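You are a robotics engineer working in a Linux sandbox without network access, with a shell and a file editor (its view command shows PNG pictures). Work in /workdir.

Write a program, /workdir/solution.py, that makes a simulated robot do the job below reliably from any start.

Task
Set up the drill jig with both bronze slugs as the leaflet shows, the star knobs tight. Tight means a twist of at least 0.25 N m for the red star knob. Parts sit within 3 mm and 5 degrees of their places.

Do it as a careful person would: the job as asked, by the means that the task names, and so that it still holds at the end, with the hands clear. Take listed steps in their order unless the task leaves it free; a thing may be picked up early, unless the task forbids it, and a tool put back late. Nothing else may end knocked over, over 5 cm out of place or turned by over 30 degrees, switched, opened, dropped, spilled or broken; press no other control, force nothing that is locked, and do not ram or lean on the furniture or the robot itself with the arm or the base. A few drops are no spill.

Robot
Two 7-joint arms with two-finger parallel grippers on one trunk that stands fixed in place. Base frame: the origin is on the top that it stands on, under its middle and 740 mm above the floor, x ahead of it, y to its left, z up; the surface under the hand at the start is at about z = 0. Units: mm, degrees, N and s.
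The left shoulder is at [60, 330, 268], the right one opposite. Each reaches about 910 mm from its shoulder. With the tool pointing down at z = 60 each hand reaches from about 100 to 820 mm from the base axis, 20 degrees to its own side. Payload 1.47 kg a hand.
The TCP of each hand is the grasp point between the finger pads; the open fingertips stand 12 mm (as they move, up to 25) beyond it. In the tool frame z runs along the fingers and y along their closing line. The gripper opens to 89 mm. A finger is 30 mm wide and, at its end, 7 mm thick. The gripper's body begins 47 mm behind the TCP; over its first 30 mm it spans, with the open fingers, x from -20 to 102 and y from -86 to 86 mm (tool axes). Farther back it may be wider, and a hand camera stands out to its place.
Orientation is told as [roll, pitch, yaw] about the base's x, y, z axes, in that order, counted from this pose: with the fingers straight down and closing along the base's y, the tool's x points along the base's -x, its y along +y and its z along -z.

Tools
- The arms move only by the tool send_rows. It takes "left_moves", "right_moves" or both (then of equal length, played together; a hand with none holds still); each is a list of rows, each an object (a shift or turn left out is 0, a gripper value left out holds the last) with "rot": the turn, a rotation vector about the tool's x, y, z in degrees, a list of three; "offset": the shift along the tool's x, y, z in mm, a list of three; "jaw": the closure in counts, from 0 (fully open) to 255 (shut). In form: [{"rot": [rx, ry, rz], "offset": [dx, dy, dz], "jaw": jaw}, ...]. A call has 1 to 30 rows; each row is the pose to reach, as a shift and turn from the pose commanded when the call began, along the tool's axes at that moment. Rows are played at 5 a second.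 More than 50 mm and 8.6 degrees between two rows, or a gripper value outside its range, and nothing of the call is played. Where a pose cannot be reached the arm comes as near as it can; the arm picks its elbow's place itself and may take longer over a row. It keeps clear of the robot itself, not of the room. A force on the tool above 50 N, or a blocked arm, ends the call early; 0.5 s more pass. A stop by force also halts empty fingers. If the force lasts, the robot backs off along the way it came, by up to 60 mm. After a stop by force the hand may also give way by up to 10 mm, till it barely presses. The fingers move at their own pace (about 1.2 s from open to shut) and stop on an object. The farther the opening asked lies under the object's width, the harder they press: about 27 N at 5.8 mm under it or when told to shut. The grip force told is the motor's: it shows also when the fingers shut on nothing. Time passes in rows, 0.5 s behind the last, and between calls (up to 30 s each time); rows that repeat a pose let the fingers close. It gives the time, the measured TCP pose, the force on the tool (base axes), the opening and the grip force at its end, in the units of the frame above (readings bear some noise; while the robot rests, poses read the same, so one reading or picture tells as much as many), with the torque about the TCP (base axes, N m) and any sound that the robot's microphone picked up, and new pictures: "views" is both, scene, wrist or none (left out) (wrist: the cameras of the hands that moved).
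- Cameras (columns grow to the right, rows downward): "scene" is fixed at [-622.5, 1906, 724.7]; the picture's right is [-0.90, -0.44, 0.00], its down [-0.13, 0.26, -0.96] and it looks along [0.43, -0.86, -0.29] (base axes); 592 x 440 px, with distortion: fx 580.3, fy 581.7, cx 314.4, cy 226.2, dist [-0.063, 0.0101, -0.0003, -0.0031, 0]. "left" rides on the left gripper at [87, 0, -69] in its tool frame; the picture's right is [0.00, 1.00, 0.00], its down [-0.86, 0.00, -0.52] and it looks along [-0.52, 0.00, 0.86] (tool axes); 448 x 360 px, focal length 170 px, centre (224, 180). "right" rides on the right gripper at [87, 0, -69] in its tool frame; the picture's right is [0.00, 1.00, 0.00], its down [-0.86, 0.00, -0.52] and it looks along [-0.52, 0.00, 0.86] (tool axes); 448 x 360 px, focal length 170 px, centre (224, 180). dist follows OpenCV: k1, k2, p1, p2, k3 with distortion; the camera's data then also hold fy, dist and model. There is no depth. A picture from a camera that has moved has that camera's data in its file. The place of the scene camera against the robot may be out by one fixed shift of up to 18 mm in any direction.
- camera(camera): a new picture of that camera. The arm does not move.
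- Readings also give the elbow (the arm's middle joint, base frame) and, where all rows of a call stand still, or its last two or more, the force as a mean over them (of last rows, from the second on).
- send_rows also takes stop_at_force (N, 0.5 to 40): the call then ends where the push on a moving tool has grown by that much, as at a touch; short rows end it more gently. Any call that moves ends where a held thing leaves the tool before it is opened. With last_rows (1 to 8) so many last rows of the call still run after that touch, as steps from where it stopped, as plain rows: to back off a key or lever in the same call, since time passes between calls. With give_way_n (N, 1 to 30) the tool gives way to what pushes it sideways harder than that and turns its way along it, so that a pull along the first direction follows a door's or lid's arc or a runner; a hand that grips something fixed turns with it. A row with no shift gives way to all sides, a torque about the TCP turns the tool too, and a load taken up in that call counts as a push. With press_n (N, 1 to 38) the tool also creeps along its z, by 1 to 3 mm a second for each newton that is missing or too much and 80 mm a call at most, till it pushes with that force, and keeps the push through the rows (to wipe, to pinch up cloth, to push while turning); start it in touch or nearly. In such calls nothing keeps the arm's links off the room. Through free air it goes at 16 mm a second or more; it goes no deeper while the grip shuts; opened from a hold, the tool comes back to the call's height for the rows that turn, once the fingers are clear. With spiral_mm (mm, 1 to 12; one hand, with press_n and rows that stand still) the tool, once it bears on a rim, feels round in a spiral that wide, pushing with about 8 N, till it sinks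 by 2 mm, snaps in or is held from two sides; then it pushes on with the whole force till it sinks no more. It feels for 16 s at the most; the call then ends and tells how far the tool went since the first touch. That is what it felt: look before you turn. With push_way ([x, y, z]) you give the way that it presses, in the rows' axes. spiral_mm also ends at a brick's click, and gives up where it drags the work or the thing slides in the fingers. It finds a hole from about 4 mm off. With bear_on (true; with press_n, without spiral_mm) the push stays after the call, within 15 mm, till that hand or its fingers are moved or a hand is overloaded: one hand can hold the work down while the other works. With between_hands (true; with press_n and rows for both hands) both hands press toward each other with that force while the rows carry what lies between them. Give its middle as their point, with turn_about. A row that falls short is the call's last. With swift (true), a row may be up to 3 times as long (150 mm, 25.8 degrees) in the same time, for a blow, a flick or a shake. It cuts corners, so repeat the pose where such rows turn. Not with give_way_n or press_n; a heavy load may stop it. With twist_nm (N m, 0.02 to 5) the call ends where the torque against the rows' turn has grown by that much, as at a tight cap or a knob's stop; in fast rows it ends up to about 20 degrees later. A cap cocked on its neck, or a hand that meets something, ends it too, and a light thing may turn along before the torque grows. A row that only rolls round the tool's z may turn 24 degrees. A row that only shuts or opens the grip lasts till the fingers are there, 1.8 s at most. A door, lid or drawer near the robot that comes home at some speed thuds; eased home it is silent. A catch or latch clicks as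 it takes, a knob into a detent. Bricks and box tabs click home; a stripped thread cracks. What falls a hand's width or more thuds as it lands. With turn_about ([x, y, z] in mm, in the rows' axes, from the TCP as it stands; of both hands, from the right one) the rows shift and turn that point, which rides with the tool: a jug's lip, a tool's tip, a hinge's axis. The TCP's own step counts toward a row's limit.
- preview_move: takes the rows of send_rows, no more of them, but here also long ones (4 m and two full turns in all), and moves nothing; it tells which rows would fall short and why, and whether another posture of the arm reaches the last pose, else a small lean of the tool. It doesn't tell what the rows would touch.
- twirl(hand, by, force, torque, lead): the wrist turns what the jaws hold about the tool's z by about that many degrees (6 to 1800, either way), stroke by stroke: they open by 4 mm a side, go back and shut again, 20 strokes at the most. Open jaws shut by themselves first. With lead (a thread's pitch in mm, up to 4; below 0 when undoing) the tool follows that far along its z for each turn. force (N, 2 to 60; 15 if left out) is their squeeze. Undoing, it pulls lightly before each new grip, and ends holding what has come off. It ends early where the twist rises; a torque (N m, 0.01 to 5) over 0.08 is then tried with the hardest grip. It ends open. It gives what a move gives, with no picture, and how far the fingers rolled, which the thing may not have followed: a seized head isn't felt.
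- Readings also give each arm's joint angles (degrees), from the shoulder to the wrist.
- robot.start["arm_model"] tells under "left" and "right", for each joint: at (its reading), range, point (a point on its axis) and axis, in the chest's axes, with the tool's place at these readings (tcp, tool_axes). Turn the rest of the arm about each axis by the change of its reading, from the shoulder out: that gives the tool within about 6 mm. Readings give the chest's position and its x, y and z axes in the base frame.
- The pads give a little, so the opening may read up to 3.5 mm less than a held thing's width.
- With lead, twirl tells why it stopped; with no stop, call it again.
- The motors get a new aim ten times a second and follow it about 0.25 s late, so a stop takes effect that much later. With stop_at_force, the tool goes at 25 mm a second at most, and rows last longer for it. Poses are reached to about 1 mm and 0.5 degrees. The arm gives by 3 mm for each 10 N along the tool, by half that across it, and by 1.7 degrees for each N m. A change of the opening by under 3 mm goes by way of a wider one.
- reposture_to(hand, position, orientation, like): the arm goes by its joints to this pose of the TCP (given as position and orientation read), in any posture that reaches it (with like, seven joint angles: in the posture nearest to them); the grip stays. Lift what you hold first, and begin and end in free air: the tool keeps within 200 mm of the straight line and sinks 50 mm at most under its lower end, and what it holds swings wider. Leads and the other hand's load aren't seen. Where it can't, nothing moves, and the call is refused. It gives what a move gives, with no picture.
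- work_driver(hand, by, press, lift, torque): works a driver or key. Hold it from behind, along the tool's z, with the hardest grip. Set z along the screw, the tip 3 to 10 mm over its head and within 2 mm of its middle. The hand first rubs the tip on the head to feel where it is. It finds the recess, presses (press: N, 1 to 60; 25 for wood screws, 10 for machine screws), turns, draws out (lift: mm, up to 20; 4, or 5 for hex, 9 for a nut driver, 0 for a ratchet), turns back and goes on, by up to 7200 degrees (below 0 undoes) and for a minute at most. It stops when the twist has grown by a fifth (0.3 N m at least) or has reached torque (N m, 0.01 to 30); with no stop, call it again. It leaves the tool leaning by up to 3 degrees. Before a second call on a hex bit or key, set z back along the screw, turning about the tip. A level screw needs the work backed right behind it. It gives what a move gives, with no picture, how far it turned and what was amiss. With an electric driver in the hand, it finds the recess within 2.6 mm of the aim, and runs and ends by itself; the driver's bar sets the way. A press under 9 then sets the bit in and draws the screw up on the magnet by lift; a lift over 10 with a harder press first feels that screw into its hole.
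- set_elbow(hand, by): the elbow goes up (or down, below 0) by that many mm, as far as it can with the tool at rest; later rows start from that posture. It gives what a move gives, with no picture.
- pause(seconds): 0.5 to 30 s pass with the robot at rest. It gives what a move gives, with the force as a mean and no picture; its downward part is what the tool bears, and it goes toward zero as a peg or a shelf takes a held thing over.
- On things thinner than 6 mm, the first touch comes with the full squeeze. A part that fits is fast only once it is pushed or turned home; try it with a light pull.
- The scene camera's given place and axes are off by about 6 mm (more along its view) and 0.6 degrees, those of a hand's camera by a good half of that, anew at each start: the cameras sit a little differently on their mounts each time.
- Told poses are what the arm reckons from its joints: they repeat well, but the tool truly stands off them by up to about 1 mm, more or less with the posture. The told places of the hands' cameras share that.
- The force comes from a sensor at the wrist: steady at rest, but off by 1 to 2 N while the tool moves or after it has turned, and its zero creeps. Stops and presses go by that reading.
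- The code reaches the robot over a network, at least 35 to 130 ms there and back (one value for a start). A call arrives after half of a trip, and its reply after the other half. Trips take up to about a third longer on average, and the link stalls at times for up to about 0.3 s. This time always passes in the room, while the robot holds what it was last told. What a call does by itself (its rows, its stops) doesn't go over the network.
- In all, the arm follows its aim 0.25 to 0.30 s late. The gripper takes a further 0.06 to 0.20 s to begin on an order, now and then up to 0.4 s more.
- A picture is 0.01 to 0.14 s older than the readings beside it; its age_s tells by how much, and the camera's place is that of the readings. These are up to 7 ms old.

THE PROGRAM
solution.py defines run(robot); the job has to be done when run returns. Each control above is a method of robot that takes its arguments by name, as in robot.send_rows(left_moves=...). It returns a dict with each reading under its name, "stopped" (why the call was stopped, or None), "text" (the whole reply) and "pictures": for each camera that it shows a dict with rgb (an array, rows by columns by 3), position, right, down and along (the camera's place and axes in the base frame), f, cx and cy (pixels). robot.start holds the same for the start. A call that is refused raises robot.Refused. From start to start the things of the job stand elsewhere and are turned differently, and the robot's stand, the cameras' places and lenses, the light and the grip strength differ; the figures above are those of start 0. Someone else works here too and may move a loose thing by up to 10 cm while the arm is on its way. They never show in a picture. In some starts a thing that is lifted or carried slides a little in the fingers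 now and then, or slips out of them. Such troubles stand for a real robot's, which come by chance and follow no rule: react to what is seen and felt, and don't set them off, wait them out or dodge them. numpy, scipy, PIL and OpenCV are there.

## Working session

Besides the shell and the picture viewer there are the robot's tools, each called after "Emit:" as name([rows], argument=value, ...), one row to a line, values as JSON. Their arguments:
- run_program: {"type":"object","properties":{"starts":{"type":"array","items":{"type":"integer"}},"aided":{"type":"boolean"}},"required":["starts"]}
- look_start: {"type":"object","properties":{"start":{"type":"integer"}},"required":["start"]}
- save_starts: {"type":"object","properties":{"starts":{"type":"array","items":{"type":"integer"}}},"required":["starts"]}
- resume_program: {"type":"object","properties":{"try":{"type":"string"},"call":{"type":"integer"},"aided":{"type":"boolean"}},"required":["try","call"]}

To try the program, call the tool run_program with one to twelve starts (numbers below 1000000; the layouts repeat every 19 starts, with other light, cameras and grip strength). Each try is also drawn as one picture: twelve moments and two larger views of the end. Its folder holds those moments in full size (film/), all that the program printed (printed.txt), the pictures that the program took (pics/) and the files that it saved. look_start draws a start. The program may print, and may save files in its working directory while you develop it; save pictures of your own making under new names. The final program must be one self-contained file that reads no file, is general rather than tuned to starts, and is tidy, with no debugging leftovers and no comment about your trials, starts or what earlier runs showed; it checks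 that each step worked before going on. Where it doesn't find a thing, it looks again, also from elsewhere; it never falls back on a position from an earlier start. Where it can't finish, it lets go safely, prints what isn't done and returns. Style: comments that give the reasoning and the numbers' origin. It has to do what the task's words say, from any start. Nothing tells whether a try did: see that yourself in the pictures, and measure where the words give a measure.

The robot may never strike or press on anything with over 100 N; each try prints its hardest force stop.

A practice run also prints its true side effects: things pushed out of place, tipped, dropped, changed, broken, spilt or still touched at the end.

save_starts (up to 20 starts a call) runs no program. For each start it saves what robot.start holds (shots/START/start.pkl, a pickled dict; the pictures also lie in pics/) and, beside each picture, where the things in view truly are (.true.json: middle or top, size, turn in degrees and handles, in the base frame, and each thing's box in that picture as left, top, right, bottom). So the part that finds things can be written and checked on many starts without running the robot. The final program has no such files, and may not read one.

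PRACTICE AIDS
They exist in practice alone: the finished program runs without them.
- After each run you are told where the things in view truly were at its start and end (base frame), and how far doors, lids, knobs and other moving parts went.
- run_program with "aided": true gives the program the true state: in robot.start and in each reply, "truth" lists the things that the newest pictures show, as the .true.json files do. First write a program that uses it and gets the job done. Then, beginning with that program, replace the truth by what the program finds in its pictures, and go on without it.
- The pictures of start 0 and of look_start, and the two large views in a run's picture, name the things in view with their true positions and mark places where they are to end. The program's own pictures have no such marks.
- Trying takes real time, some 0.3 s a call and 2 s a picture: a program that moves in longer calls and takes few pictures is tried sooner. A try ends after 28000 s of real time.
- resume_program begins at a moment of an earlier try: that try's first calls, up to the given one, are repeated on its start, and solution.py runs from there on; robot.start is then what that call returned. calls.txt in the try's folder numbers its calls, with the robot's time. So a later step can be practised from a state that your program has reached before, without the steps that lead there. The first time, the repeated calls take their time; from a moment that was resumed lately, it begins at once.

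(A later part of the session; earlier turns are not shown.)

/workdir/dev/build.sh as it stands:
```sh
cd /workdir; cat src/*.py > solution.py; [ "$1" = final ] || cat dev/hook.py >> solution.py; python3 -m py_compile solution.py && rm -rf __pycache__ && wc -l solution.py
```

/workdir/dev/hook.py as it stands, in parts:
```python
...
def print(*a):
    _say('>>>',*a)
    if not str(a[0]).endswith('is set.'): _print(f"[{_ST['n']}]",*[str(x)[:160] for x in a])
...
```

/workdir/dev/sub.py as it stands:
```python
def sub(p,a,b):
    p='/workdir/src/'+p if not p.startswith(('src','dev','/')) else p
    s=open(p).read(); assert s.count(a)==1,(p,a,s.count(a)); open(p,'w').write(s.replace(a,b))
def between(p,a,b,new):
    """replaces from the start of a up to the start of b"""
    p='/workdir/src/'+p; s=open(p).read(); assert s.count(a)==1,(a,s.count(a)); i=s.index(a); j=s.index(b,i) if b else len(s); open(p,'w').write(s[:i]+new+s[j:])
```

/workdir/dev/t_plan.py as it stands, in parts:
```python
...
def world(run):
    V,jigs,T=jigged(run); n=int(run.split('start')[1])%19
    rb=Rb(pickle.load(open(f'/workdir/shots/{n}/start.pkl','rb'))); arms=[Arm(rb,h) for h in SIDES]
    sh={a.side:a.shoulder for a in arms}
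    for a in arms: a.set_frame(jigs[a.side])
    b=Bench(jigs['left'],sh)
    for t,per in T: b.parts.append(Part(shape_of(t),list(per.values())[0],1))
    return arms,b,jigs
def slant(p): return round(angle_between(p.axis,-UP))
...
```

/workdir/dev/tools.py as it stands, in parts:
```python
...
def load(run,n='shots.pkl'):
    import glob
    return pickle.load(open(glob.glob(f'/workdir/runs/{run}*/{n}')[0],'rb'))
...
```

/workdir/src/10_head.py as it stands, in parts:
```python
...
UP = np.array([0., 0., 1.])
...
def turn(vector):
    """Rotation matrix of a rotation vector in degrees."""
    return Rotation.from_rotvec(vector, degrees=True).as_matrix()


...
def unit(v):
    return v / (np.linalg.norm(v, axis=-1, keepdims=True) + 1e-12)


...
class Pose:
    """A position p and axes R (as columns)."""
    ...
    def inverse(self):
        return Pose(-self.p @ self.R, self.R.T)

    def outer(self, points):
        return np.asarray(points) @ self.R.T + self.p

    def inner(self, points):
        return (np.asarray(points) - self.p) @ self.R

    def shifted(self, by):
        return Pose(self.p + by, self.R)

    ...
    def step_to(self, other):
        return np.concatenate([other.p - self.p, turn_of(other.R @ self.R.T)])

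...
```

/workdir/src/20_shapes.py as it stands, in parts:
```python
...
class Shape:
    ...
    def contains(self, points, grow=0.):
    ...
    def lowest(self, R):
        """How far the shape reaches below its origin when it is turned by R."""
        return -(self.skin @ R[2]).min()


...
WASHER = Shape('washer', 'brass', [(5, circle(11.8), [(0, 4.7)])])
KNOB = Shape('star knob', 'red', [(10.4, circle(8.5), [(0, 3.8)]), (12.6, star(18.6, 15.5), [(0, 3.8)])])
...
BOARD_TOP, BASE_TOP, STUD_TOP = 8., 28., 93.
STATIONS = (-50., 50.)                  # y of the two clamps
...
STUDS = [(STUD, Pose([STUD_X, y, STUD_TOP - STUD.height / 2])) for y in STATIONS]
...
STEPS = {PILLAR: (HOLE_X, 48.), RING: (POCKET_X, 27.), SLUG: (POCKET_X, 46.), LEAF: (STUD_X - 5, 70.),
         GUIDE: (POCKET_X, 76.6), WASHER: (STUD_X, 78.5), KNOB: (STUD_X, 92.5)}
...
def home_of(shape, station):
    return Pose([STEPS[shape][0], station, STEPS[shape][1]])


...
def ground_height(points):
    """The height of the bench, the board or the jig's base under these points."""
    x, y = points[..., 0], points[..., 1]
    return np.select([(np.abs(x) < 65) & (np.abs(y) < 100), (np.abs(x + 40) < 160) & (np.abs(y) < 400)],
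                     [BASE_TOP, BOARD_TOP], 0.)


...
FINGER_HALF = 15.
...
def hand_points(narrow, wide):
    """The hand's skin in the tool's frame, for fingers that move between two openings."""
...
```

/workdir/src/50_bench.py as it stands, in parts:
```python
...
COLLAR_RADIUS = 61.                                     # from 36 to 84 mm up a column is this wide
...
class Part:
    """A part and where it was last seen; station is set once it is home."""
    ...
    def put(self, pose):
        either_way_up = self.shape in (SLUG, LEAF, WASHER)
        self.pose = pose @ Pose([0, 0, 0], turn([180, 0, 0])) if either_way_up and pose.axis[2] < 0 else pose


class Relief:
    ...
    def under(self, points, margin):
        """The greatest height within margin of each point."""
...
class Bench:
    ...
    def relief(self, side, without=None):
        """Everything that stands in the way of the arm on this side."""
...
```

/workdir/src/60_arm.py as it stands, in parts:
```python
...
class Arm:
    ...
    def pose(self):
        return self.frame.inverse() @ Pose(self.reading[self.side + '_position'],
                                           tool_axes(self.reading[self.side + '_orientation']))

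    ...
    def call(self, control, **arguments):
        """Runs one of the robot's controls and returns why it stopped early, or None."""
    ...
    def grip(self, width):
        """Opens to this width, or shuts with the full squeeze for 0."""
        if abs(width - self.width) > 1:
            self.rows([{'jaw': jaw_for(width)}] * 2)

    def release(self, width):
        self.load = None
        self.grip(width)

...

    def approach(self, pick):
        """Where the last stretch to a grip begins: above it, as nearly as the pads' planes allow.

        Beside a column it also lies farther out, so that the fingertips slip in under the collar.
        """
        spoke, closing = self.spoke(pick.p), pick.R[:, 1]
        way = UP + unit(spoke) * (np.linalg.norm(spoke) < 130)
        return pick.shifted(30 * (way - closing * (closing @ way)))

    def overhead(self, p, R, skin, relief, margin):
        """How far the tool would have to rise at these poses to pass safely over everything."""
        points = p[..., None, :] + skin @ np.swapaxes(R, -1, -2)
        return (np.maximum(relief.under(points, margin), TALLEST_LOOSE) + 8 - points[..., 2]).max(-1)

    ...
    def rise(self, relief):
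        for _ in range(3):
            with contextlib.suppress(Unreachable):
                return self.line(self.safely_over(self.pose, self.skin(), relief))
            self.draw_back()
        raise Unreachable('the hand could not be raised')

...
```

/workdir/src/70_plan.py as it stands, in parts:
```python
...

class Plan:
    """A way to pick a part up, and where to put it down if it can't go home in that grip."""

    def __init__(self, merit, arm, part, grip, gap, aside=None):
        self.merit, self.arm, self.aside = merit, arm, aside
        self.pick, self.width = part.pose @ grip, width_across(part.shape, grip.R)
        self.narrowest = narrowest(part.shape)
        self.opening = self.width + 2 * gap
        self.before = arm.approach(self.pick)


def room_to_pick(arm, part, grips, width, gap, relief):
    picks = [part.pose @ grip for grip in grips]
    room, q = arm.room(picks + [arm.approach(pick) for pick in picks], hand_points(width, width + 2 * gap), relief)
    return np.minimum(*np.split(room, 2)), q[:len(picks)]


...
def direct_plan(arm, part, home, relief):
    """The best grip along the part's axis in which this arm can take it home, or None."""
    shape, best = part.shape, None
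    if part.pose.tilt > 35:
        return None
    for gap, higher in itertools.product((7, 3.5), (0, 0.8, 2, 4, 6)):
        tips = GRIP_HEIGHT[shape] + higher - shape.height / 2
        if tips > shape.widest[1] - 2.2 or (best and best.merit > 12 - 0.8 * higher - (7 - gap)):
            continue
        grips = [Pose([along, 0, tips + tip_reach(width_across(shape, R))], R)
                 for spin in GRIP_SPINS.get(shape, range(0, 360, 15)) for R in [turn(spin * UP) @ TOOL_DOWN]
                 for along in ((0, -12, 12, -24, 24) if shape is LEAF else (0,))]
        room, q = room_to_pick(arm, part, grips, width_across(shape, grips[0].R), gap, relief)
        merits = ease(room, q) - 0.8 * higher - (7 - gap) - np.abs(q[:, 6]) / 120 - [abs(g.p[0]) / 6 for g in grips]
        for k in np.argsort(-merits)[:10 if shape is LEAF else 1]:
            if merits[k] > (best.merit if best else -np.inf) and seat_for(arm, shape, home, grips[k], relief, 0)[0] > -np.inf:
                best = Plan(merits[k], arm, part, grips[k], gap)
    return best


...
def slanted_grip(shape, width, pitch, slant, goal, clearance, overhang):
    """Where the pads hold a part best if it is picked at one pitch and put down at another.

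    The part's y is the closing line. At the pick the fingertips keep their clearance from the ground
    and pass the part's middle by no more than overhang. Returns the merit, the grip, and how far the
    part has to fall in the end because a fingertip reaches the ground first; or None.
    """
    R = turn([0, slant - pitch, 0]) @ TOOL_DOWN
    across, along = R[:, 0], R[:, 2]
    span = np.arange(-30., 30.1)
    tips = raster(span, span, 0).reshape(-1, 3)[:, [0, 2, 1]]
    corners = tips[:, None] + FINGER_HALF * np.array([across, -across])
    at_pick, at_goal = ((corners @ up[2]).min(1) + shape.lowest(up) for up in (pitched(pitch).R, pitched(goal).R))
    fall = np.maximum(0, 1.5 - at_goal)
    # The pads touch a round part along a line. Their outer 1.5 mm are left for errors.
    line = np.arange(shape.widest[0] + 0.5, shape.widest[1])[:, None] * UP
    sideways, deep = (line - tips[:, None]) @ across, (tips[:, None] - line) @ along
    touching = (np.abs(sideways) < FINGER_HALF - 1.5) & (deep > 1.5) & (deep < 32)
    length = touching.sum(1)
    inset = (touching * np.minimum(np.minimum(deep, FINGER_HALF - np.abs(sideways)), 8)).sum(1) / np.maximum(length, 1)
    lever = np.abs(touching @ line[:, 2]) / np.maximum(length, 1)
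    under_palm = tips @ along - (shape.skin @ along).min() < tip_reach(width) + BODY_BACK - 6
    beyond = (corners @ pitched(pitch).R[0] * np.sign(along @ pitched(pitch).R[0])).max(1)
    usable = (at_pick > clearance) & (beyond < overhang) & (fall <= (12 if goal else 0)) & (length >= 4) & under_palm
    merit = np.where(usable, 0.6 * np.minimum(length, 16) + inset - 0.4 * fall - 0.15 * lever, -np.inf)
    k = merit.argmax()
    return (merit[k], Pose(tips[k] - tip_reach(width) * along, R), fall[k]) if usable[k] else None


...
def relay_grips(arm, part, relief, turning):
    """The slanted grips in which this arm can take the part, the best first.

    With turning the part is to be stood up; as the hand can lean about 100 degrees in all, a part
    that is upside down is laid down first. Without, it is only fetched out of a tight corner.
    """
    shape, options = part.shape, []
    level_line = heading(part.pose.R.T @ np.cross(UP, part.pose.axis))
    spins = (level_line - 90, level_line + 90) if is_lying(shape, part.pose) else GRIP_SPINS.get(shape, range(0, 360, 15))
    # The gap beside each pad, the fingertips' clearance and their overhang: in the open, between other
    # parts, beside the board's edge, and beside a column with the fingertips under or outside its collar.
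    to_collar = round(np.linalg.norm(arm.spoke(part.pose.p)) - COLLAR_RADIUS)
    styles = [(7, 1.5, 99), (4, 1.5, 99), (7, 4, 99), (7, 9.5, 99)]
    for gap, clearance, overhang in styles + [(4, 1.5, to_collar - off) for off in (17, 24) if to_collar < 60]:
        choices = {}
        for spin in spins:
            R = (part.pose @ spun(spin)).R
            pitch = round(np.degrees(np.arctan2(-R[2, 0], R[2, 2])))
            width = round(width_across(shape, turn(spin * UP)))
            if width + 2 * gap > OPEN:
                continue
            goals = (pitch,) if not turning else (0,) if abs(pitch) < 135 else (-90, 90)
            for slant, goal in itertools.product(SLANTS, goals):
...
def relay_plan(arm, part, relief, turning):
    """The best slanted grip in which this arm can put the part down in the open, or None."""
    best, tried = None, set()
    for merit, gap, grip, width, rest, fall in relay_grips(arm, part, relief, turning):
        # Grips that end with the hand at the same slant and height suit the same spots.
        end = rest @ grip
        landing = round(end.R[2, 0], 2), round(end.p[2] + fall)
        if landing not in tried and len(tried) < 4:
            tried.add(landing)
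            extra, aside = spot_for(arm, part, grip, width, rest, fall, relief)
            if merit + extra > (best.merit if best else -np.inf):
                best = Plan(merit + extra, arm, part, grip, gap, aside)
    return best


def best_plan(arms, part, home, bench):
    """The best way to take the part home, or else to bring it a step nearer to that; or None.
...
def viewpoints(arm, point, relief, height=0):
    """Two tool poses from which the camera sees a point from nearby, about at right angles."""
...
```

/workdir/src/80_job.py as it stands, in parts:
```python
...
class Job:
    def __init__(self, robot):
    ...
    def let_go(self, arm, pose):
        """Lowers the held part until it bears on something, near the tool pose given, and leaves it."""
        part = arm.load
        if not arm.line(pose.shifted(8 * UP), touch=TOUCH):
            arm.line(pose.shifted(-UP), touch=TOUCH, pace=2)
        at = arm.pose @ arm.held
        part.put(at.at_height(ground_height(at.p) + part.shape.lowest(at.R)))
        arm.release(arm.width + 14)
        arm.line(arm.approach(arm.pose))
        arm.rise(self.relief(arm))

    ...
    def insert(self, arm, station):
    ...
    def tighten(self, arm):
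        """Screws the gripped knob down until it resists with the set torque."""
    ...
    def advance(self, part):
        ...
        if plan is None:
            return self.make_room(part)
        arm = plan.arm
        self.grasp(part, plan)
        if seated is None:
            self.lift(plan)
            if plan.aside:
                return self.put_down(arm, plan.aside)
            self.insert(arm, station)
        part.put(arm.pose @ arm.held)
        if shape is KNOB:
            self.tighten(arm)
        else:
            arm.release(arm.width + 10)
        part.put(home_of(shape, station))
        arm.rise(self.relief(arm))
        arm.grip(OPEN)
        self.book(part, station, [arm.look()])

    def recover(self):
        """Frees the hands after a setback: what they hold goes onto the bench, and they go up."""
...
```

Emit:
run_program(starts=[95,40,50,51,53,46], aided=true)

```text
start 95: the program ran to its end; ended at 1399 s after 587 calls; force stops 0; side effects: none; picture: runs/021_start95/film.png
truly, at the start (base frame, mm): white seat ring middle [470.0, 205.0, 19.0], turned -90.0 degrees; bronze slug middle [260.0, 373.0, 26.0], turned 111.0 degrees; rest pillar middle [160.0, -67.0, 31.0], turned -48.0 degrees; blue jig leaf middle [263.0, 108.0, 14.0], turned 55.0 degrees; black drill guide middle [156.0, 346.0, 11.0], turned -37.0 degrees; thick washer middle [255.0, 205.0, 18.0], turned -90.0 degrees; white seat ring middle [280.0, -1.0, 19.0], turned -134.0 degrees; bronze slug middle [254.0, -302.0, 26.0], turned -147.0 degrees; rest pillar middle [157.0, 141.0, 31.0], turned -178.0 degrees; blue jig leaf middle [478.0, -283.0, 14.0], turned -108.0 degrees; black drill guide middle [163.0, -47.0, 11.0], turned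 74.0 degrees; thick washer middle [255.0, -145.0, 18.0], turned -90.0 degrees; red star knob middle [333.0, 358.0, 20.0], turned -7.0 degrees; red star knob middle [466.0, -160.0, 20.0], turned -155.0 degrees; jig base middle [410.0, 30.0, 51.0], turned -90.0 degrees; jig kit board middle [370.0, 30.0, 10.0], turned -90.0 degrees
truly, at the end (base frame, mm): white seat ring middle [376.0, 80.0, 27.0], turned -118.0 degrees; bronze slug middle [376.0, 81.0, 46.0], turned 65.0 degrees; rest pillar middle [454.0, -20.0, 48.0], turned -105.0 degrees; blue jig leaf middle [413.0, 81.0, 70.0], turned -91.0 degrees; black drill guide middle [376.0, 81.0, 76.0], turned 121.0 degrees; white seat ring middle [376.0, -20.0, 27.0], turned -163.0 degrees; bronze slug middle [377.0, -20.0, 46.0], turned -98.0 degrees; rest pillar middle [454.0, 80.0, 48.0], turned 118.0 degrees; blue jig leaf middle [413.0, -20.0, 70.0], turned -90.0 degrees; black drill guide middle [376.0, -20.0, 76.0], turned 51.0 degrees; thick washer middle [418.0, -20.0, 78.0], turned -105.0 degrees; red star knob middle [418.0, 80.0, 92.0], turned -71.0 degrees; red star knob middle [418.0, -20.0, 92.0], turned 156.0 degrees
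truly, parts that move: brown mailer left inner wall turns from 90 (shut) to 0 (open) degrees: 0 at the start, 0 to 0 on the way, 0 at the end
[379] Setback: the drill guide slipped out of the fingers.
[495] Setback: the washer slipped out of the fingers.
[587] The jig is set up and both star knobs are tight.

start 40: the program ran to its end; ended at 1132 s after 438 calls; force stops 0; side effects: none; picture: runs/021_start40/film.png
truly, at the start (base frame, mm): white seat ring middle [278.0, -32.0, 19.0], turned 42.0 degrees; bronze slug middle [509.0, -46.0, 26.0], turned -61.0 degrees; rest pillar middle [450.0, 302.0, 39.0], turned 148.0 degrees; blue jig leaf middle [386.0, 309.0, 14.0], turned -17.0 degrees; black drill guide middle [326.0, 258.0, 19.0], turned 100.0 degrees; thick washer middle [255.0, 155.0, 18.0], turned -90.0 degrees; white seat ring middle [283.0, -335.0, 19.0], turned 153.0 degrees; bronze slug middle [178.0, -22.0, 18.0], turned -3.0 degrees; rest pillar middle [219.0, -295.0, 39.0], turned 23.0 degrees; blue jig leaf middle [481.0, -197.0, 14.0], turned -156.0 degrees; black drill guide middle [218.0, -186.0, 19.0], turned 2.0 degrees; thick washer middle [255.0, -195.0, 18.0], turned -90.0 degrees; red star knob middle [187.0, 162.0, 12.0], turned 111.0 degrees; red star knob middle [186.0, -116.0, 14.0], turned 118.0 degrees; jig base middle [410.0, -20.0, 51.0], turned -90.0 degrees; drill jig leaflet middle [642.0, -8.0, 133.0], turned -91.0 degrees
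truly, at the end (base frame, mm): white seat ring middle [376.0, 30.0, 27.0], turned 75.0 degrees; bronze slug middle [376.0, -71.0, 46.0], turned -61.0 degrees; rest pillar middle [454.0, 30.0, 48.0], turned 134.0 degrees; blue jig leaf middle [414.0, 30.0, 70.0], turned -90.0 degrees; black drill guide middle [377.0, 30.0, 76.0], turned 72.0 degrees; thick washer middle [419.0, 31.0, 78.0], turned -88.0 degrees; white seat ring middle [376.0, -70.0, 27.0], turned -172.0 degrees; bronze slug middle [376.0, 30.0, 46.0], turned 45.0 degrees; rest pillar middle [454.0, -70.0, 48.0], turned 90.0 degrees; blue jig leaf middle [413.0, -70.0, 70.0], turned -90.0 degrees; black drill guide middle [376.0, -70.0, 76.0], turned 24.0 degrees; thick washer middle [418.0, -69.0, 78.0], turned -60.0 degrees; red star knob middle [418.0, 30.0, 92.0], turned 63.0 degrees; red star knob middle [418.0, -70.0, 92.0], turned 92.0 degrees
truly, parts that move: brown mailer left outer wall turns from 90 (shut) to 0 (open) degrees: 0 at the start, 0 to 0 on the way, 0 at the end; brown mailer left inner wall turns from 90 (shut) to 0 (open) degrees: 0 at the start, 0 to 0 on the way, 0 at the end; brown mailer left back ear turns from 90 (shut) to 0 (open) degrees: 0 at the start, 0 to 0 on the way, 0 at the end; brown mailer left lid wing turns from 90 (shut) to 0 (open) degrees: 0 at the start, 0 to 0 on the way, 0 at the end; brown mailer left front ear turns from 90 (shut) to 0 (open) degrees: -0 at the start, -0 to -0 on the way, -0 at the end; brown mailer front wall turns from 90 (shut) to 0 (open) degrees: 0 at the start, 0 to 0 on the way, 0 at the end
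[438] The jig is set up and both star knobs are tight.

start 50: the program ran to its end; ended at 1239 s after 506 calls; force stops 0; side effects: none; picture: runs/021_start50/film.png
truly, at the start (base frame, mm): white seat ring middle [146.0, 238.0, 16.0], turned 119.0 degrees; bronze slug middle [190.0, 101.0, 26.0], turned -68.0 degrees; rest pillar middle [235.0, -7.0, 39.0], turned 35.0 degrees; blue jig leaf middle [308.0, 224.0, 14.0], turned -90.0 degrees; black drill guide middle [174.0, 180.0, 19.0], turned 134.0 degrees; thick washer middle [205.0, 255.0, 18.0], turned -90.0 degrees; white seat ring middle [413.0, -243.0, 19.0], turned 53.0 degrees; bronze slug middle [277.0, -270.0, 26.0], turned 47.0 degrees; rest pillar middle [511.0, -170.0, 9.0], turned -89.0 degrees; blue jig leaf middle [106.0, -115.0, 6.0], turned -123.0 degrees; black drill guide middle [243.0, 76.0, 19.0], turned 40.0 degrees; thick washer middle [205.0, -95.0, 18.0], turned -90.0 degrees; red star knob middle [231.0, 174.0, 20.0], turned 69.0 degrees; red star knob middle [390.0, -83.0, 20.0], turned 104.0 degrees; drill jig leaflet middle [588.0, 80.0, 133.0], turned -90.0 degrees; jig base middle [360.0, 80.0, 51.0], turned -90.0 degrees
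truly, at the end (base frame, mm): white seat ring middle [326.0, 30.0, 27.0], turned -173.0 degrees; bronze slug middle [326.0, 131.0, 46.0], turned -116.0 degrees; rest pillar middle [404.0, 30.0, 48.0], turned -10.0 degrees; blue jig leaf middle [363.0, 131.0, 70.0], turned -90.0 degrees; black drill guide middle [326.0, 131.0, 76.0], turned 102.0 degrees; thick washer middle [368.0, 130.0, 78.0], turned -134.0 degrees; white seat ring middle [326.0, 130.0, 27.0], turned 76.0 degrees; bronze slug middle [326.0, 29.0, 46.0], turned 80.0 degrees; rest pillar middle [404.0, 130.0, 48.0], turned 113.0 degrees; blue jig leaf middle [363.0, 30.0, 70.0], turned -90.0 degrees; black drill guide middle [326.0, 30.0, 76.0], turned 43.0 degrees; thick washer middle [368.0, 30.0, 78.0], turned -119.0 degrees; red star knob middle [368.0, 130.0, 92.0], turned 18.0 degrees; red star knob middle [368.0, 30.0, 92.0], turned 64.0 degrees
truly, parts that move: brown mailer tuck flap turns from 90 (shut) to 0 (open) degrees: -0 at the start, -0 to -0 on the way, -0 at the end; brown mailer right outer wall turns from 90 (shut) to 0 (open) degrees: 0 at the start, 0 to 0 on the way, 0 at the end; brown mailer left outer wall turns from 90 (shut) to 0 (open) degrees: 0 at the start, 0 to 0 on the way, 0 at the end; brown mailer back wall turns from 90 (shut) to 0 (open) degrees: -0 at the start, -0 to -0 on the way, -0 at the end; brown mailer left back ear turns from 90 (shut) to 0 (open) degrees: 0 at the start, 0 to 0 on the way, 0 at the end; brown mailer lid turns from 90 (shut) to 0 (open) degrees: -0 at the start, -0 to -0 on the way, -0 at the end
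[506] The jig is set up and both star knobs are tight.

start 51: the program ran to its end; ended at 1077 s after 410 calls; force stops 0; side effects: none; picture: runs/021_start51/film.png
truly, at the start (base frame, mm): white seat ring middle [158.0, 154.0, 11.0], turned 100.0 degrees; bronze slug middle [233.0, -24.0, 26.0], turned 105.0 degrees; rest pillar middle [395.0, -95.0, 39.0], turned 60.0 degrees; blue jig leaf middle [511.0, 320.0, 16.0], turned 142.0 degrees; black drill guide middle [248.0, 57.0, 19.0], turned 110.0 degrees; thick washer middle [255.0, 205.0, 18.0], turned -90.0 degrees; white seat ring middle [429.0, -317.0, 19.0], turned 31.0 degrees; bronze slug middle [292.0, 132.0, 26.0], turned -9.0 degrees; rest pillar middle [409.0, 161.0, 39.0], turned -145.0 degrees; blue jig leaf middle [221.0, -303.0, 14.0], turned -81.0 degrees; black drill guide middle [200.0, -172.0, 11.0], turned -174.0 degrees; thick washer middle [255.0, -145.0, 18.0], turned -90.0 degrees; red star knob middle [293.0, -25.0, 20.0], turned -12.0 degrees; red star knob middle [194.0, -83.0, 14.0], turned 142.0 degrees; jig base middle [410.0, 30.0, 51.0], turned -90.0 degrees; jig kit board middle [370.0, 30.0, 10.0], turned -90.0 degrees
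truly, at the end (base frame, mm): white seat ring middle [376.0, 81.0, 27.0], turned 53.0 degrees; bronze slug middle [376.0, -20.0, 46.0], turned 86.0 degrees; rest pillar middle [454.0, -20.0, 48.0], turned 34.0 degrees; blue jig leaf middle [413.0, 80.0, 70.0], turned -90.0 degrees; black drill guide middle [376.0, 80.0, 76.0], turned 123.0 degrees; white seat ring middle [376.0, -20.0, 27.0], turned 54.0 degrees; bronze slug middle [376.0, 80.0, 46.0], turned -43.0 degrees; rest pillar middle [454.0, 80.0, 48.0], turned -178.0 degrees; blue jig leaf middle [413.0, -20.0, 70.0], turned -90.0 degrees; black drill guide middle [377.0, -21.0, 76.0], turned -138.0 degrees; thick washer middle [418.0, -20.0, 78.0], turned -61.0 degrees; red star knob middle [418.0, -20.0, 92.0], turned 37.0 degrees; red star knob middle [418.0, 80.0, 92.0], turned 167.0 degrees
truly, parts that move: brown mailer left lid wing turns from 90 (shut) to 0 (open) degrees: 0 at the start, 0 to 0 on the way, 0 at the end; brown mailer left inner wall turns from 90 (shut) to 0 (open) degrees: 0 at the start, 0 to 0 on the way, 0 at the end; brown mailer front wall turns from 90 (shut) to 0 (open) degrees: 0 at the start, 0 to 0 on the way, 0 at the end; brown mailer left outer wall turns from 90 (shut) to 0 (open) degrees: 0 at the start, 0 to 0 on the way, 0 at the end; brown mailer left front ear turns from 90 (shut) to 0 (open) degrees: -0 at the start, -0 to -0 on the way, -0 at the end
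[410] The jig is set up and both star knobs are tight.

start 53: the program ran to its end; ended at 1147 s after 436 calls; force stops 0; side effects: none; picture: runs/021_start53/film.png
truly, at the start (base frame, mm): white seat ring middle [226.0, -46.0, 19.0], turned -175.0 degrees; bronze slug middle [370.0, -218.0, 26.0], turned -48.0 degrees; rest pillar middle [486.0, -72.0, 39.0], turned -101.0 degrees; blue jig leaf middle [397.0, -133.0, 21.0], turned -95.0 degrees; black drill guide middle [416.0, -75.0, 19.0], turned 108.0 degrees; thick washer middle [255.0, -195.0, 18.0], turned -90.0 degrees; white seat ring middle [321.0, -699.0, 19.0], turned -35.0 degrees; bronze slug middle [224.0, -440.0, 26.0], turned -43.0 degrees; rest pillar middle [476.0, -556.0, 39.0], turned -75.0 degrees; blue jig leaf middle [155.0, -630.0, 6.0], turned -154.0 degrees; black drill guide middle [522.0, -657.0, 19.0], turned 107.0 degrees; thick washer middle [255.0, -545.0, 18.0], turned -90.0 degrees; red star knob middle [69.0, -133.0, 12.0], turned 165.0 degrees; red star knob middle [261.0, -327.0, 20.0], turned -53.0 degrees; address label middle [264.0, -870.0, 75.0], turned -90.0 degrees; label feeder middle [301.0, -870.0, 38.0], turned -90.0 degrees
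truly, at the end (base frame, mm): white seat ring middle [377.0, -320.0, 27.0], turned 132.0 degrees; bronze slug middle [377.0, -320.0, 46.0], turned -69.0 degrees; rest pillar middle [454.0, -320.0, 48.0], turned -131.0 degrees; blue jig leaf middle [413.0, -320.0, 70.0], turned -90.0 degrees; black drill guide middle [375.0, -321.0, 76.0], turned 81.0 degrees; thick washer middle [418.0, -321.0, 78.0], turned -121.0 degrees; white seat ring middle [377.0, -420.0, 27.0], turned 6.0 degrees; bronze slug middle [377.0, -420.0, 46.0], turned 4.0 degrees; rest pillar middle [454.0, -420.0, 48.0], turned -62.0 degrees; blue jig leaf middle [413.0, -420.0, 70.0], turned -90.0 degrees; black drill guide middle [376.0, -420.0, 76.0], turned 122.0 degrees; thick washer middle [418.0, -420.0, 78.0], turned -60.0 degrees; red star knob middle [418.0, -320.0, 92.0], turned 76.0 degrees; red star knob middle [418.0, -420.0, 92.0], turned -177.0 degrees
[231] Setback: the jig leaf is not seen where it was.
[436] The jig is set up and both star knobs are tight.

start 46: the program ran to its end; ended at 1157 s after 459 calls; force stops 0; side effects: none; picture: runs/021_start46/film.png
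truly, at the start (base frame, mm): white seat ring middle [97.0, -117.0, 11.0], turned 170.0 degrees; bronze slug middle [246.0, 236.0, 26.0], turned -118.0 degrees; rest pillar middle [165.0, -125.0, 39.0], turned 21.0 degrees; blue jig leaf middle [416.0, 233.0, 18.0], turned -37.0 degrees; black drill guide middle [389.0, 102.0, 19.0], turned 113.0 degrees; thick washer middle [205.0, 105.0, 18.0], turned -90.0 degrees; white seat ring middle [253.0, -184.0, 19.0], turned 37.0 degrees; bronze slug middle [255.0, -81.0, 26.0], turned -141.0 degrees; rest pillar middle [176.0, -65.0, 39.0], turned -156.0 degrees; blue jig leaf middle [296.0, -414.0, 14.0], turned -157.0 degrees; black drill guide middle [262.0, -25.0, 19.0], turned 64.0 degrees; thick washer middle [205.0, -245.0, 18.0], turned -90.0 degrees; red star knob middle [69.0, 65.0, 12.0], turned -53.0 degrees; drill jig leaflet middle [588.0, -70.0, 133.0], turned -90.0 degrees; jig base middle [360.0, -70.0, 51.0], turned -90.0 degrees; jig kit board middle [320.0, -70.0, 10.0], turned -90.0 degrees
truly, at the end (base frame, mm): white seat ring middle [326.0, -20.0, 27.0], turned -132.0 degrees; bronze slug middle [326.0, -19.0, 46.0], turned -153.0 degrees; rest pillar middle [404.0, -120.0, 48.0], turned -23.0 degrees; blue jig leaf middle [363.0, -20.0, 70.0], turned -90.0 degrees; black drill guide middle [326.0, -120.0, 76.0], turned 102.0 degrees; thick washer middle [368.0, -20.0, 78.0], turned -75.0 degrees; white seat ring middle [326.0, -120.0, 27.0], turned 22.0 degrees; bronze slug middle [326.0, -120.0, 46.0], turned -127.0 degrees; rest pillar middle [404.0, -20.0, 48.0], turned 158.0 degrees; blue jig leaf middle [363.0, -120.0, 70.0], turned -90.0 degrees; black drill guide middle [327.0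, -20.0, 76.0], turned 56.0 degrees; thick washer middle [368.0, -120.0, 78.0], turned -60.0 degrees; red star knob middle [368.0, -20.0, 92.0], turned -115.0 degrees; red star knob middle [368.0, -120.0, 92.0], turned -133.0 degrees
truly, parts that move: brown mailer left outer wall turns from 90 (shut) to 0 (open) degrees: 0 at the start, 0 to 0 on the way, 0 at the end; brown mailer left back ear turns from 90 (shut) to 0 (open) degrees: 0 at the start, 0 to 0 on the way, 0 at the end; brown mailer left lid wing turns from 90 (shut) to 0 (open) degrees: 0 at the start, 0 to 0 on the way, 0 at the end
[459] The jig is set up and both star knobs are tight.
```

```bash
cd /workdir; tail -qn1 runs/021*/dev.txt; python3 - <<'EOF'
import pickle
L=pickle.load(open('/workdir/runs/021_start51/log.pkl','rb'))
T=[e for e in L if e[0]=='call' and e[2]=='twirl']
for e in T[:3]: print(e[1],e[4]['text'][:900].replace('\n',' | '),'\n')
EOF
grep -hE "STOP|TEXT|REFUSED" runs/021*/dev.txt | sed -E 's/^\[[^]]*\] //; s/[-0-9.]+/N/g' | cut -c1-150 | sort | uniq -c | sort -rn | head -20
```

```text
[438 1132s] end 2067s real {'reposture_to': 403, 'send_rowsV': 199, 'send_rows': 754, 'pause': 10, 'twirl': 652}
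[459 1157s] end 2126s real {'reposture_to': 468, 'send_rowsV': 191, 'send_rows': 757, 'twirl': 659}
[506 1239s] end 2223s real {'reposture_to': 495, 'send_rowsV': 182, 'send_rows': 865, 'pause': 6, 'twirl': 613}
[410 1076s] end 2005s real {'reposture_to': 367, 'send_rowsV': 189, 'send_rows': 722, 'pause': 6, 'twirl': 672}
[436 1146s] end 2208s real {'reposture_to': 321, 'send_rowsV': 205, 'send_rows': 1001, 'pause': 30, 'twirl': 601}
[587 1399s] end 2396s real {'reposture_to': 490, 'send_rowsV': 206, 'send_rows': 1035, 'pause': 8, 'twirl': 581}
354 time_s: 711.2 | left_position: [417.8, -20.5, 122.4] | left_orientation: [-0.1, -0.1, -24.5] | left_force: [0.1, 0.0, 0.0] | left_mean force: [0.04, -0.02, 0.05] | left_torque: [0.02, -0.02, 0.03] | left_gripper_width: 48.4 | left_gripper_force: 0.1 | left_joint angles: [11.8, 15.9, 34.3, 118.6, -11.9, 48.6, -151.6] | left_elbow: [173.0, 276.0, 538.1] | right_position: [-363.0, -484.1, 300.3] | right_orientation: [0.1, -0.1, 19.9] | right_force: [0.1, 0.4, 0.3] | right_mean force: [0.07, 0.24, 0.23] | right_torque: [-0.02, 0.08, -0.02] | right_gripper_width: 88.8 | right_gripper_force: 0.2 | right_joint angles: [-153.2, -5.6, -6.5, 111.2, -0.7, 74.5, 0.6] | right_elbow: [36.0, -334.9, 564.8] | chest position: [0.0, -0.1, 268.0] | chest axes: [[1.0, 0.0, 0.0], [0.0, 1.0, 0.0], [0.0, 0.0, 1.0]] | fingers rolled: 1060.0 | strokes: 7 

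355 time_s: 775.9 | left_position: [417.9, -20.3, 120.7] | left_orientation: [-0.1, -0.1, -54.9] | left_force: [-0.5, 0.1, -0.7] | left_mean force: [-0.54, 0.19, -0.5] | left_torque: [0.0, -0.11, 0.04] | left_gripper_width: 48.4 | left_gripper_force: 0.2 | left_joint angles: [-4.1, 21.0, 51.6, 118.2, -21.2, 50.3, -175.4] | left_elbow: [198.0, 299.0, 530.1] | right_position: [-363.0, -484.1, 300.4] | right_orientation: [0.1, -0.1, 19.9] | right_force: [-0.2, -0.2, 0.3] | right_mean force: [0.06, 0.0, 0.35] | right_torque: [0.07, 0.04, -0.02] | right_gripper_width: 88.8 | right_gripper_force: 0.1 | right_joint angles: [-153.1, -5.6, -6.5, 111.2, -0.7, 74.5, 0.7] | right_elbow: [36.0, -334.9, 564.8] | chest position: [0.0, -0.1, 268.0] | chest axes: [[1.0, 0.0, 0.0], [0.0, 1.0, 0.0], [0.0, 0.0, 1.0]] | fingers rolled: 930.0 | strokes: 6 

356 time_s: 811.0 | left_position: [417.9, -21.0, 120.1] | left_orientation: [0.1, -0.5, 97.7] | left_force: [-0.1, -0.5, -0.4] | left_mean force: [-0.12, -0.37, -0.32] | left_torque: [0.06, -0.02, 0.0] | left_gripper_width: 48.4 | left_gripper_force: 0.0 | left_joint angles: [18.5, 15.6, 27.3, 118.1, -9.7, 48.9, -30.8] | left_elbow: [169.0, 267.8, 538.0] | right_position: [-363.0, -484.1, 300.3] | right_orientation: [0.1, -0.1, 19.9] | right_force: [0.0, 0.1, 0.2] | right_mean force: [0.24, 0.11, 0.14] | right_torque: [0.01, 0.06, -0.03] | right_gripper_width: 88.8 | right_gripper_force: 0.1 | right_joint angles: [-153.1, -5.6, -6.6, 111.2, -0.7, 74.5, 0.7] | right_elbow: [36.0, -334.9, 564.8] | chest position: [0.0, -0.1, 268.0] | chest axes: [[1.0, 0.0, 0.0], [0.0, 1.0, 0.0], [0.0, 0.0, 1.0]] | fingers rolled: 182.0 | strokes: 4 | stopped: the twist at the wrist rose to the torque asked for 

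     12 STOP twirl the twist at the wrist rose to the torque asked for
      7 STOP send_rows stopped in row N (right hand): it sank and bears again, or is held from two sides; the commanded pose is now the measured one
      1 STOP send_rows stopped in row N (right hand): the held thing left the tool; the commanded pose is now the measured one
      1 STOP send_rows stopped in row N (left hand): the held thing left the tool; the commanded pose is now the measured one
      1 STOP send_rows stopped in row N (left hand): it sank and bears again, or is held from two sides; the commanded pose is now the measured one
```

View /workdir/runs/021_start51/film.png

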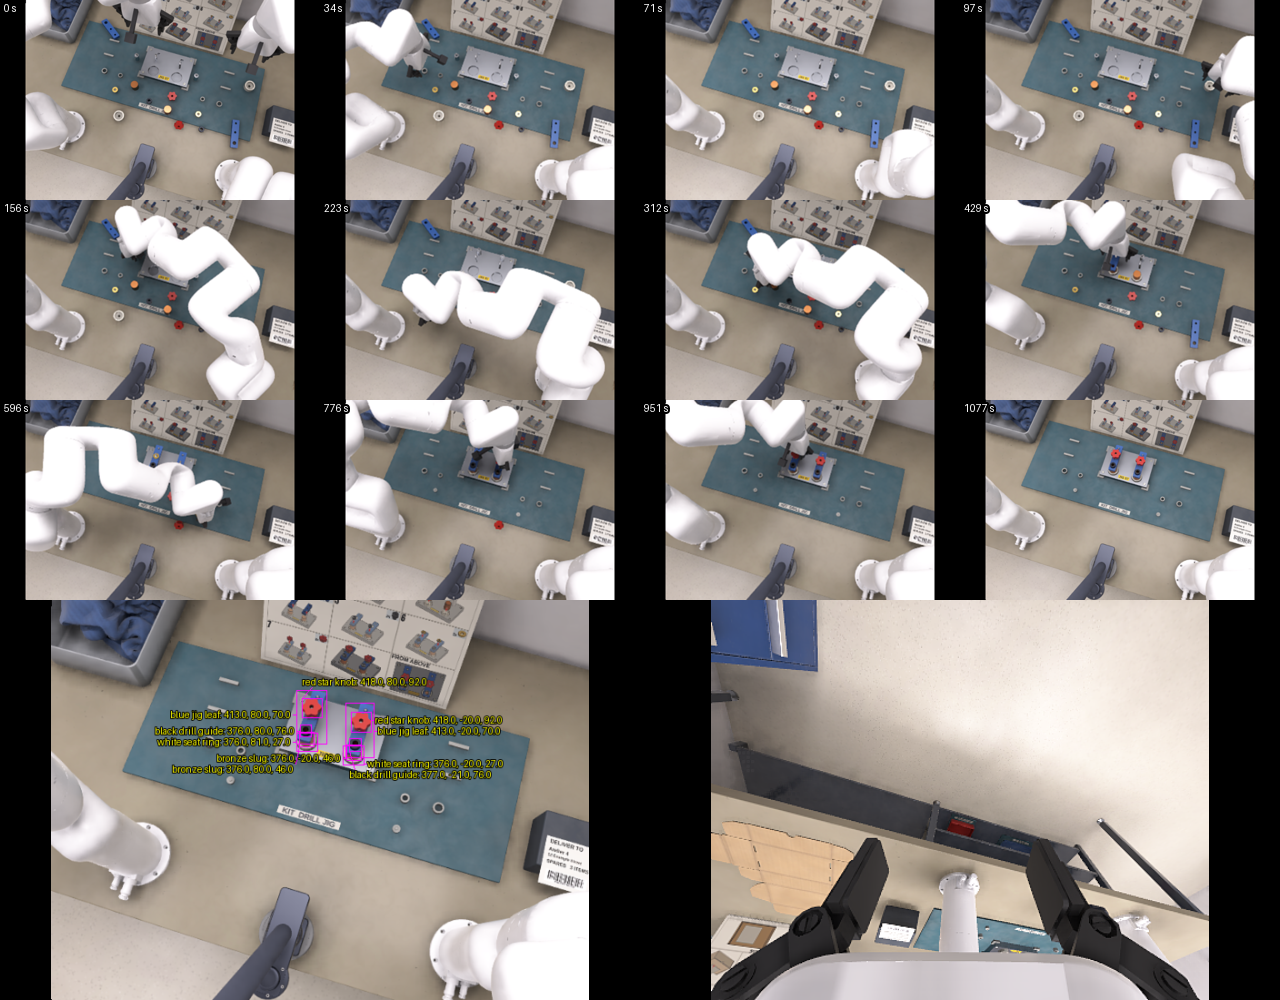

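```bash
cd /workdir
cat > dev/t_onjig.py <<'EOF'
import sys; A=sys.argv[1:]; sys.argv=['x']; __name__='m'
exec(open('/workdir/dev/t_plan.py').read())
arms,b,jigs=world('008_start22'); S=list(STEPS)
for k in A:
    shape=S[int(k[0])]; tilt=int(k[2:] or 0); R=turn(35*UP)@turn([0,tilt,0]); t0=time.time()
    built=[]
    for s in S[:int(k[0])]:
        for st in STATIONS: p=Part(s,home_of(s,st),1); p.station=st; built.append(p)
    p=Part(shape,home_of(shape,-50),1); p.station=-50.; built.append(p)
    print(shape.name,tilt,'x=-50,-15,10,28,50,82')
    for y in (0,18,28,50,72,82,95):
        row=[]
        for x in (-50,-15,10,28,50,82):
            p=np.array([x,y,0.]); p[2]=ground_height(p)+shape.lowest(R); pose=Pose(p,R); sk=pose.outer(shape.skin)
            if any(o.shape.contains(o.pose.inner(sk)).any() for o in built) or any(s.contains(a.inner(sk),1).any() or shape.contains(pose.inner(a.outer(s.skin))).any() for s,a in STUDS) or (ground_height(sk)>sk[:,2]+.5).any(): row.append('  .  '); continue
            part=Part(shape,pose,1); b.parts=built+[part]
            pl=best_plan(arms,part,home_of(shape,50),b)
            nv=sum(len(viewpoints(a,p,b.relief(a.side)))>0 for a in arms[:1])
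            row.append(('NONE' if not pl else f"{'D' if pl.aside is None else 'r'}{slant(pl.pick):<3d}")+('!' if not nv else ' '))
        print(f'{y:3d}',' '.join(row),flush=True)
    print(round(time.time()-t0),'s')
EOF
(OMP_NUM_THREADS=1 timeout 570 python3 dev/t_onjig.py 5 4,90 4 > /tmp/c0.txt 2>&1 & OMP_NUM_THREADS=1 timeout 570 python3 dev/t_onjig.py 6,57 6 2,90 0,90 > /tmp/c1.txt 2>&1; wait); cat /tmp/c0.txt /tmp/c1.txt; grep -A4 slipped runs/021*/dev.txt runs/015*/dev.txt runs/013*/dev.txt | grep -E "slipped|inspected" | cut -c1-150
```

```text
washer 0 x=-50,-15,10,28,50,82
  0 D0    D0    D0    D0    D0    NONE 
 18 D0    NONE  NONE  NONE  D0    NONE 
 28   .     .   NONE  NONE  NONE  NONE 
 50   .     .     .     .     .   NONE 
 72   .     .   NONE  NONE  NONE  NONE 
 82 NONE  NONE  NONE  NONE  D0    NONE 
 95 D0    D0    D0    D0    D0    NONE 
17 s
drill guide 90 x=-50,-15,10,28,50,82
  0 r0    r0    r0    r0    r0    r15  
 18 r0    r0    r0    r0    r0    r15  
 28   .     .   NONE  NONE  NONE  r15  
 50   .     .     .     .     .   r15  
 72   .     .   NONE  NONE  NONE  r15  
 82 r0    r0    r0    r0    r0    r15  
 95 r60   r60   r23   r23   r0    r15  
78 s
drill guide 0 x=-50,-15,10,28,50,82
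  0 D0    D0    D0    D0    D0    r30  
 18 D0    r0    r0    r0    D0    r15  
 28 r0    NONE  NONE  NONE  NONE  r15  
 50   .     .     .     .     .   r15  
 72 r0    r0    r0    r0    r0    r15  
 82 D0    r0    r0    r0    D0    r15  
 95 D0    D0    D0    D0    D0    D0   
51 s
star knob 57 x=-50,-15,10,28,50,82
  0 r0    r0    r0    r0    r0    r15  
 18   .   r0    r0    r0    r0    r15  
 28   .     .     .     .     .   r15  
 50   .     .     .     .     .   r15  
 72   .     .   NONE  NONE  r0    r15  
 82 r0    r0    r0    r0    r0    r15  
 95 r0    r0    r0    r0    r0    r15  
83 s
star knob 0 x=-50,-15,10,28,50,82
  0 D0    D0    D0    D0    D0      .  
 18 r0    r0    r0    r0    D0      .  
 28   .     .     .   NONE    .     .  
 50   .     .     .     .     .     .  
 72   .     .     .   r0      .     .  
 82 D0    r0    r0    r0    r0      .  
 95 D0    D0    D0    D0    D0      .  
21 s
slug 90 x=-50,-15,10,28,50,82
  0 r0    r30   r0    r30   r0      .  
 18   .   r0    r0    r0    r0      .  
 28   .     .   r30     .     .     .  
 50   .     .     .     .     .     .  
 72   .     .     .   r0      .     .  
 82 r0      .   r0    r0    r0      .  
 95 r60   r30   r23   r23   r0      .  
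55 s
rest pillar 90 x=-50,-15,10,28,50,82
  0 r0    r15   r0    r23   r23     .  
 18 r0    r0    r0    r45   r23     .  
 28 r0      .   r0    r0    r23     .  
 50 r23   r0      .     .   r23     .  
 72 r0    r45   r0      .   r23     .  
 82 r67   r60   r0    r23   r23     .  
 95 r67   r60   r23   r23   r23     .  
66 s
runs/021_start95/dev.txt:[379 717s] >>> Setback: the drill guide slipped out of the fingers.
runs/021_start95/dev.txt-[389 731s] inspected left drill guide [-249.9, -73.9, 11.1] 180 true-est [0.3, 0.7, -0.1] tilt 180
runs/021_start95/dev.txt:[495 925s] >>> Setback: the washer slipped out of the fingers.
runs/021_start95/dev.txt-[502 936s] inspected right washer [-155.4, -174.3, 17.5] 0 true-est [0.5, -0.0, 0.5] tilt 0
runs/015_start49/dev.txt:[170 320s] >>> Setback: the seat ring slipped out of the fingers.
runs/015_start49/dev.txt-[178 332s] inspected right seat ring [3.6, -162.0, 18.8] 0 true-est [-0.1, 0.2, 0.2] tilt 0
runs/015_start76/dev.txt:[309 587s] >>> Setback: the drill guide slipped out of the fingers.
runs/015_start76/dev.txt:[452 862s] >>> Setback: the drill guide slipped out of the fingers.
runs/015_start76/dev.txt:[559 1092s] >>> Setback: the drill guide slipped out of the fingers.
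```

```bash
cd /workdir; cat > /tmp/e.py <<'EOF'
exec(open('/workdir/dev/sub.py').read())
# way out / approach
between('60_arm.py','    def approach(self, pick):','    def overhead(','')
sub('70_plan.py','''class Plan:
''','''def way_out(arm, part, relief):
    """The level way in which a part comes out from under a leaf or a column's collar; else nothing."""
    points, spoke = part.pose.outer(part.shape.skin), arm.spoke(part.pose.p)
    covered = relief.under(points, 2) > points[:, 2].max() + 10
    if covered.any() and ground_height(part.pose.p) == BASE_TOP:
        return unit((part.pose.p - points[covered].mean(0)) * [1, 1, 0])
    return unit(spoke) * (np.linalg.norm(spoke) < 130)


def approach(pick, outward=0.):
    """Where the last stretch to a grip begins: above it and outward, as nearly as the pads' planes allow."""
    way, closing = UP + outward, pick.R[:, 1]
    return pick.shifted(30 * (way - closing * (closing @ way)))


class Plan:
''')
sub('70_plan.py','def __init__(self, merit, arm, part, grip, gap, aside=None):','def __init__(self, merit, arm, part, grip, gap, relief, aside=None):')
sub('70_plan.py','self.before = arm.approach(self.pick)','self.before = approach(self.pick, way_out(arm, part, relief))')
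sub('70_plan.py','''    picks = [part.pose @ grip for grip in grips]
    room, q = arm.room(picks + [arm.approach(pick) for pick in picks], hand_points(width, width + 2 * gap), relief)
''','''    picks, outward = [part.pose @ grip for grip in grips], way_out(arm, part, relief)
    poses = picks + [approach(pick, outward) for pick in picks]
    room, q = arm.room(poses, hand_points(width, width + 2 * gap), relief)
''')
sub('70_plan.py','Plan(merits[k], arm, part, grips[k], gap)','Plan(merits[k], arm, part, grips[k], gap, relief)')
sub('70_plan.py','Plan(merit + extra, arm, part, grip, gap, aside)','Plan(merit + extra, arm, part, grip, gap, relief, aside)')
sub('80_job.py','arm.line(arm.approach(arm.pose))','arm.line(approach(arm.pose))')
# thin parts
between('70_plan.py','    fall = np.maximum(0, 1.5 - at_goal)','    length = touching.sum(1)','''    # Errors get 1.5 mm under the fingertips and round the pads' edges; the thin washer can't spare as much.
    spare = 0.6 if shape is WASHER else 1.5
    fall = np.maximum(0, spare - at_goal)
    line = np.arange(shape.widest[0] + 0.5, shape.widest[1])[:, None] * UP      # where the pads touch a round part
    sideways, deep = (line - tips[:, None]) @ across, (tips[:, None] - line) @ along
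    touching = (np.abs(sideways) < FINGER_HALF - spare) & (deep > spare) & (deep < 32)
''')
sub('70_plan.py','''    usable = (at_pick > clearance) & (beyond < overhang) & (fall <= (12 if goal else 0)) & (length >= 4) & under_palm
''','''    usable = ((at_pick > spare + clearance) & (beyond < overhang) & (fall <= (12 if goal else 0))
              & (length >= min(4, shape.height / 2)) & under_palm)
''')
between('70_plan.py',"    # The gap beside each pad",'        choices = {}','''    # The gap beside each pad, the fingertips' extra clearance and their overhang: in the open, between
    # other parts, beside the board's edge, beside a leaf, and under or just outside a column's collar.
    to_collar = round(np.linalg.norm(arm.spoke(part.pose.p)) - COLLAR_RADIUS)
    styles = [(7, 0, 99), (4, 0, 99), (7, 2.5, 99), (7, 8, 99)]
    styles += [(4, 0, 5)] if ground_height(part.pose.p) == BASE_TOP else []
    styles += [(4, 0, to_collar - 17), (4, 0, to_collar - 24)] if to_collar < 60 else []
    for gap, clearance, overhang in styles:
''')
# knob: fresh grip
sub('80_job.py','''            self.insert(arm, station)
        part.put(arm.pose @ arm.held)
        if shape is KNOB:
            self.tighten(arm)
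        else:
            arm.release(arm.width + 10)
''','''            self.insert(arm, station)
        moved_in_hand = np.abs((plan.pick.inverse() @ part.pose).step_to(arm.held)[:5]).max() > 3
        part.put(arm.pose @ arm.held)
        if shape is not KNOB:
            arm.release(arm.width + 10)
        elif moved_in_hand:
            # Turned in a crooked grip it could cross its thread. It rests on the stud and gets a new grip.
            arm.release(arm.width + 10)
            return arm.rise(self.relief(arm))
        else:
            self.tighten(arm)
''')
EOF
python3 /tmp/e.py; bash dev/build.sh; (OMP_NUM_THREADS=1 timeout 570 python3 dev/t_onjig.py 5 4 > /tmp/c0.txt 2>&1 & OMP_NUM_THREADS=1 timeout 570 python3 dev/t_onjig.py 6,57 4,90 > /tmp/c1.txt 2>&1; wait); cat /tmp/c0.txt /tmp/c1.txt
```

```text
1978 solution.py
washer 0 x=-50,-15,10,28,50,82
  0 D0    D0    D0    D0    D0    NONE 
 18 D0    r0    r0    r0    D0    NONE 
 28   .     .   NONE  NONE  r0    NONE 
 50   .     .     .     .     .   NONE 
 72   .     .   NONE  NONE  r0    NONE 
 82 r0    r0    r0    r0    D0    NONE 
 95 D0    D0    D0    D0    D0    NONE 
35 s
drill guide 0 x=-50,-15,10,28,50,82
  0 D0    D0    D0    D0    D0    r30  
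 18 D0    r0    r0    r0    D0    r15  
 28 r0    NONE  r15   r15   r15   r15  
 50   .     .     .     .     .   r15  
 72 r0    r0    r0    r0    r15   r15  
 82 D0    r0    r0    r0    D0    r15  
 95 D0    D0    D0    D0    D0    D0   
64 s
star knob 57 x=-50,-15,10,28,50,82
  0 r0    r0    r0    r0    r0    r15  
 18   .   NONE  r15   NONE  r23   r15  
 28   .     .     .     .     .   r15  
 50   .     .     .     .     .   r15  
 72   .     .   r15   r15   r0    r15  
 82 r0    r0    r0    r0    r0    r15  
 95 r23   r23   r30   r30   r30   r15  
85 s
drill guide 90 x=-50,-15,10,28,50,82
  0 r0    r0    r0    r0    r0    r15  
 18 r0    r0    r0    r0    r0    r15  
 28   .     .   r15   r15   r15   r15  
 50   .     .     .     .     .   r15  
 72   .     .   r15   r15   r15   r15  
 82 r0    r0    r0    r0    r0    r15  
 95 r60   r60   r23   r23   r15   r15  
93 s
```

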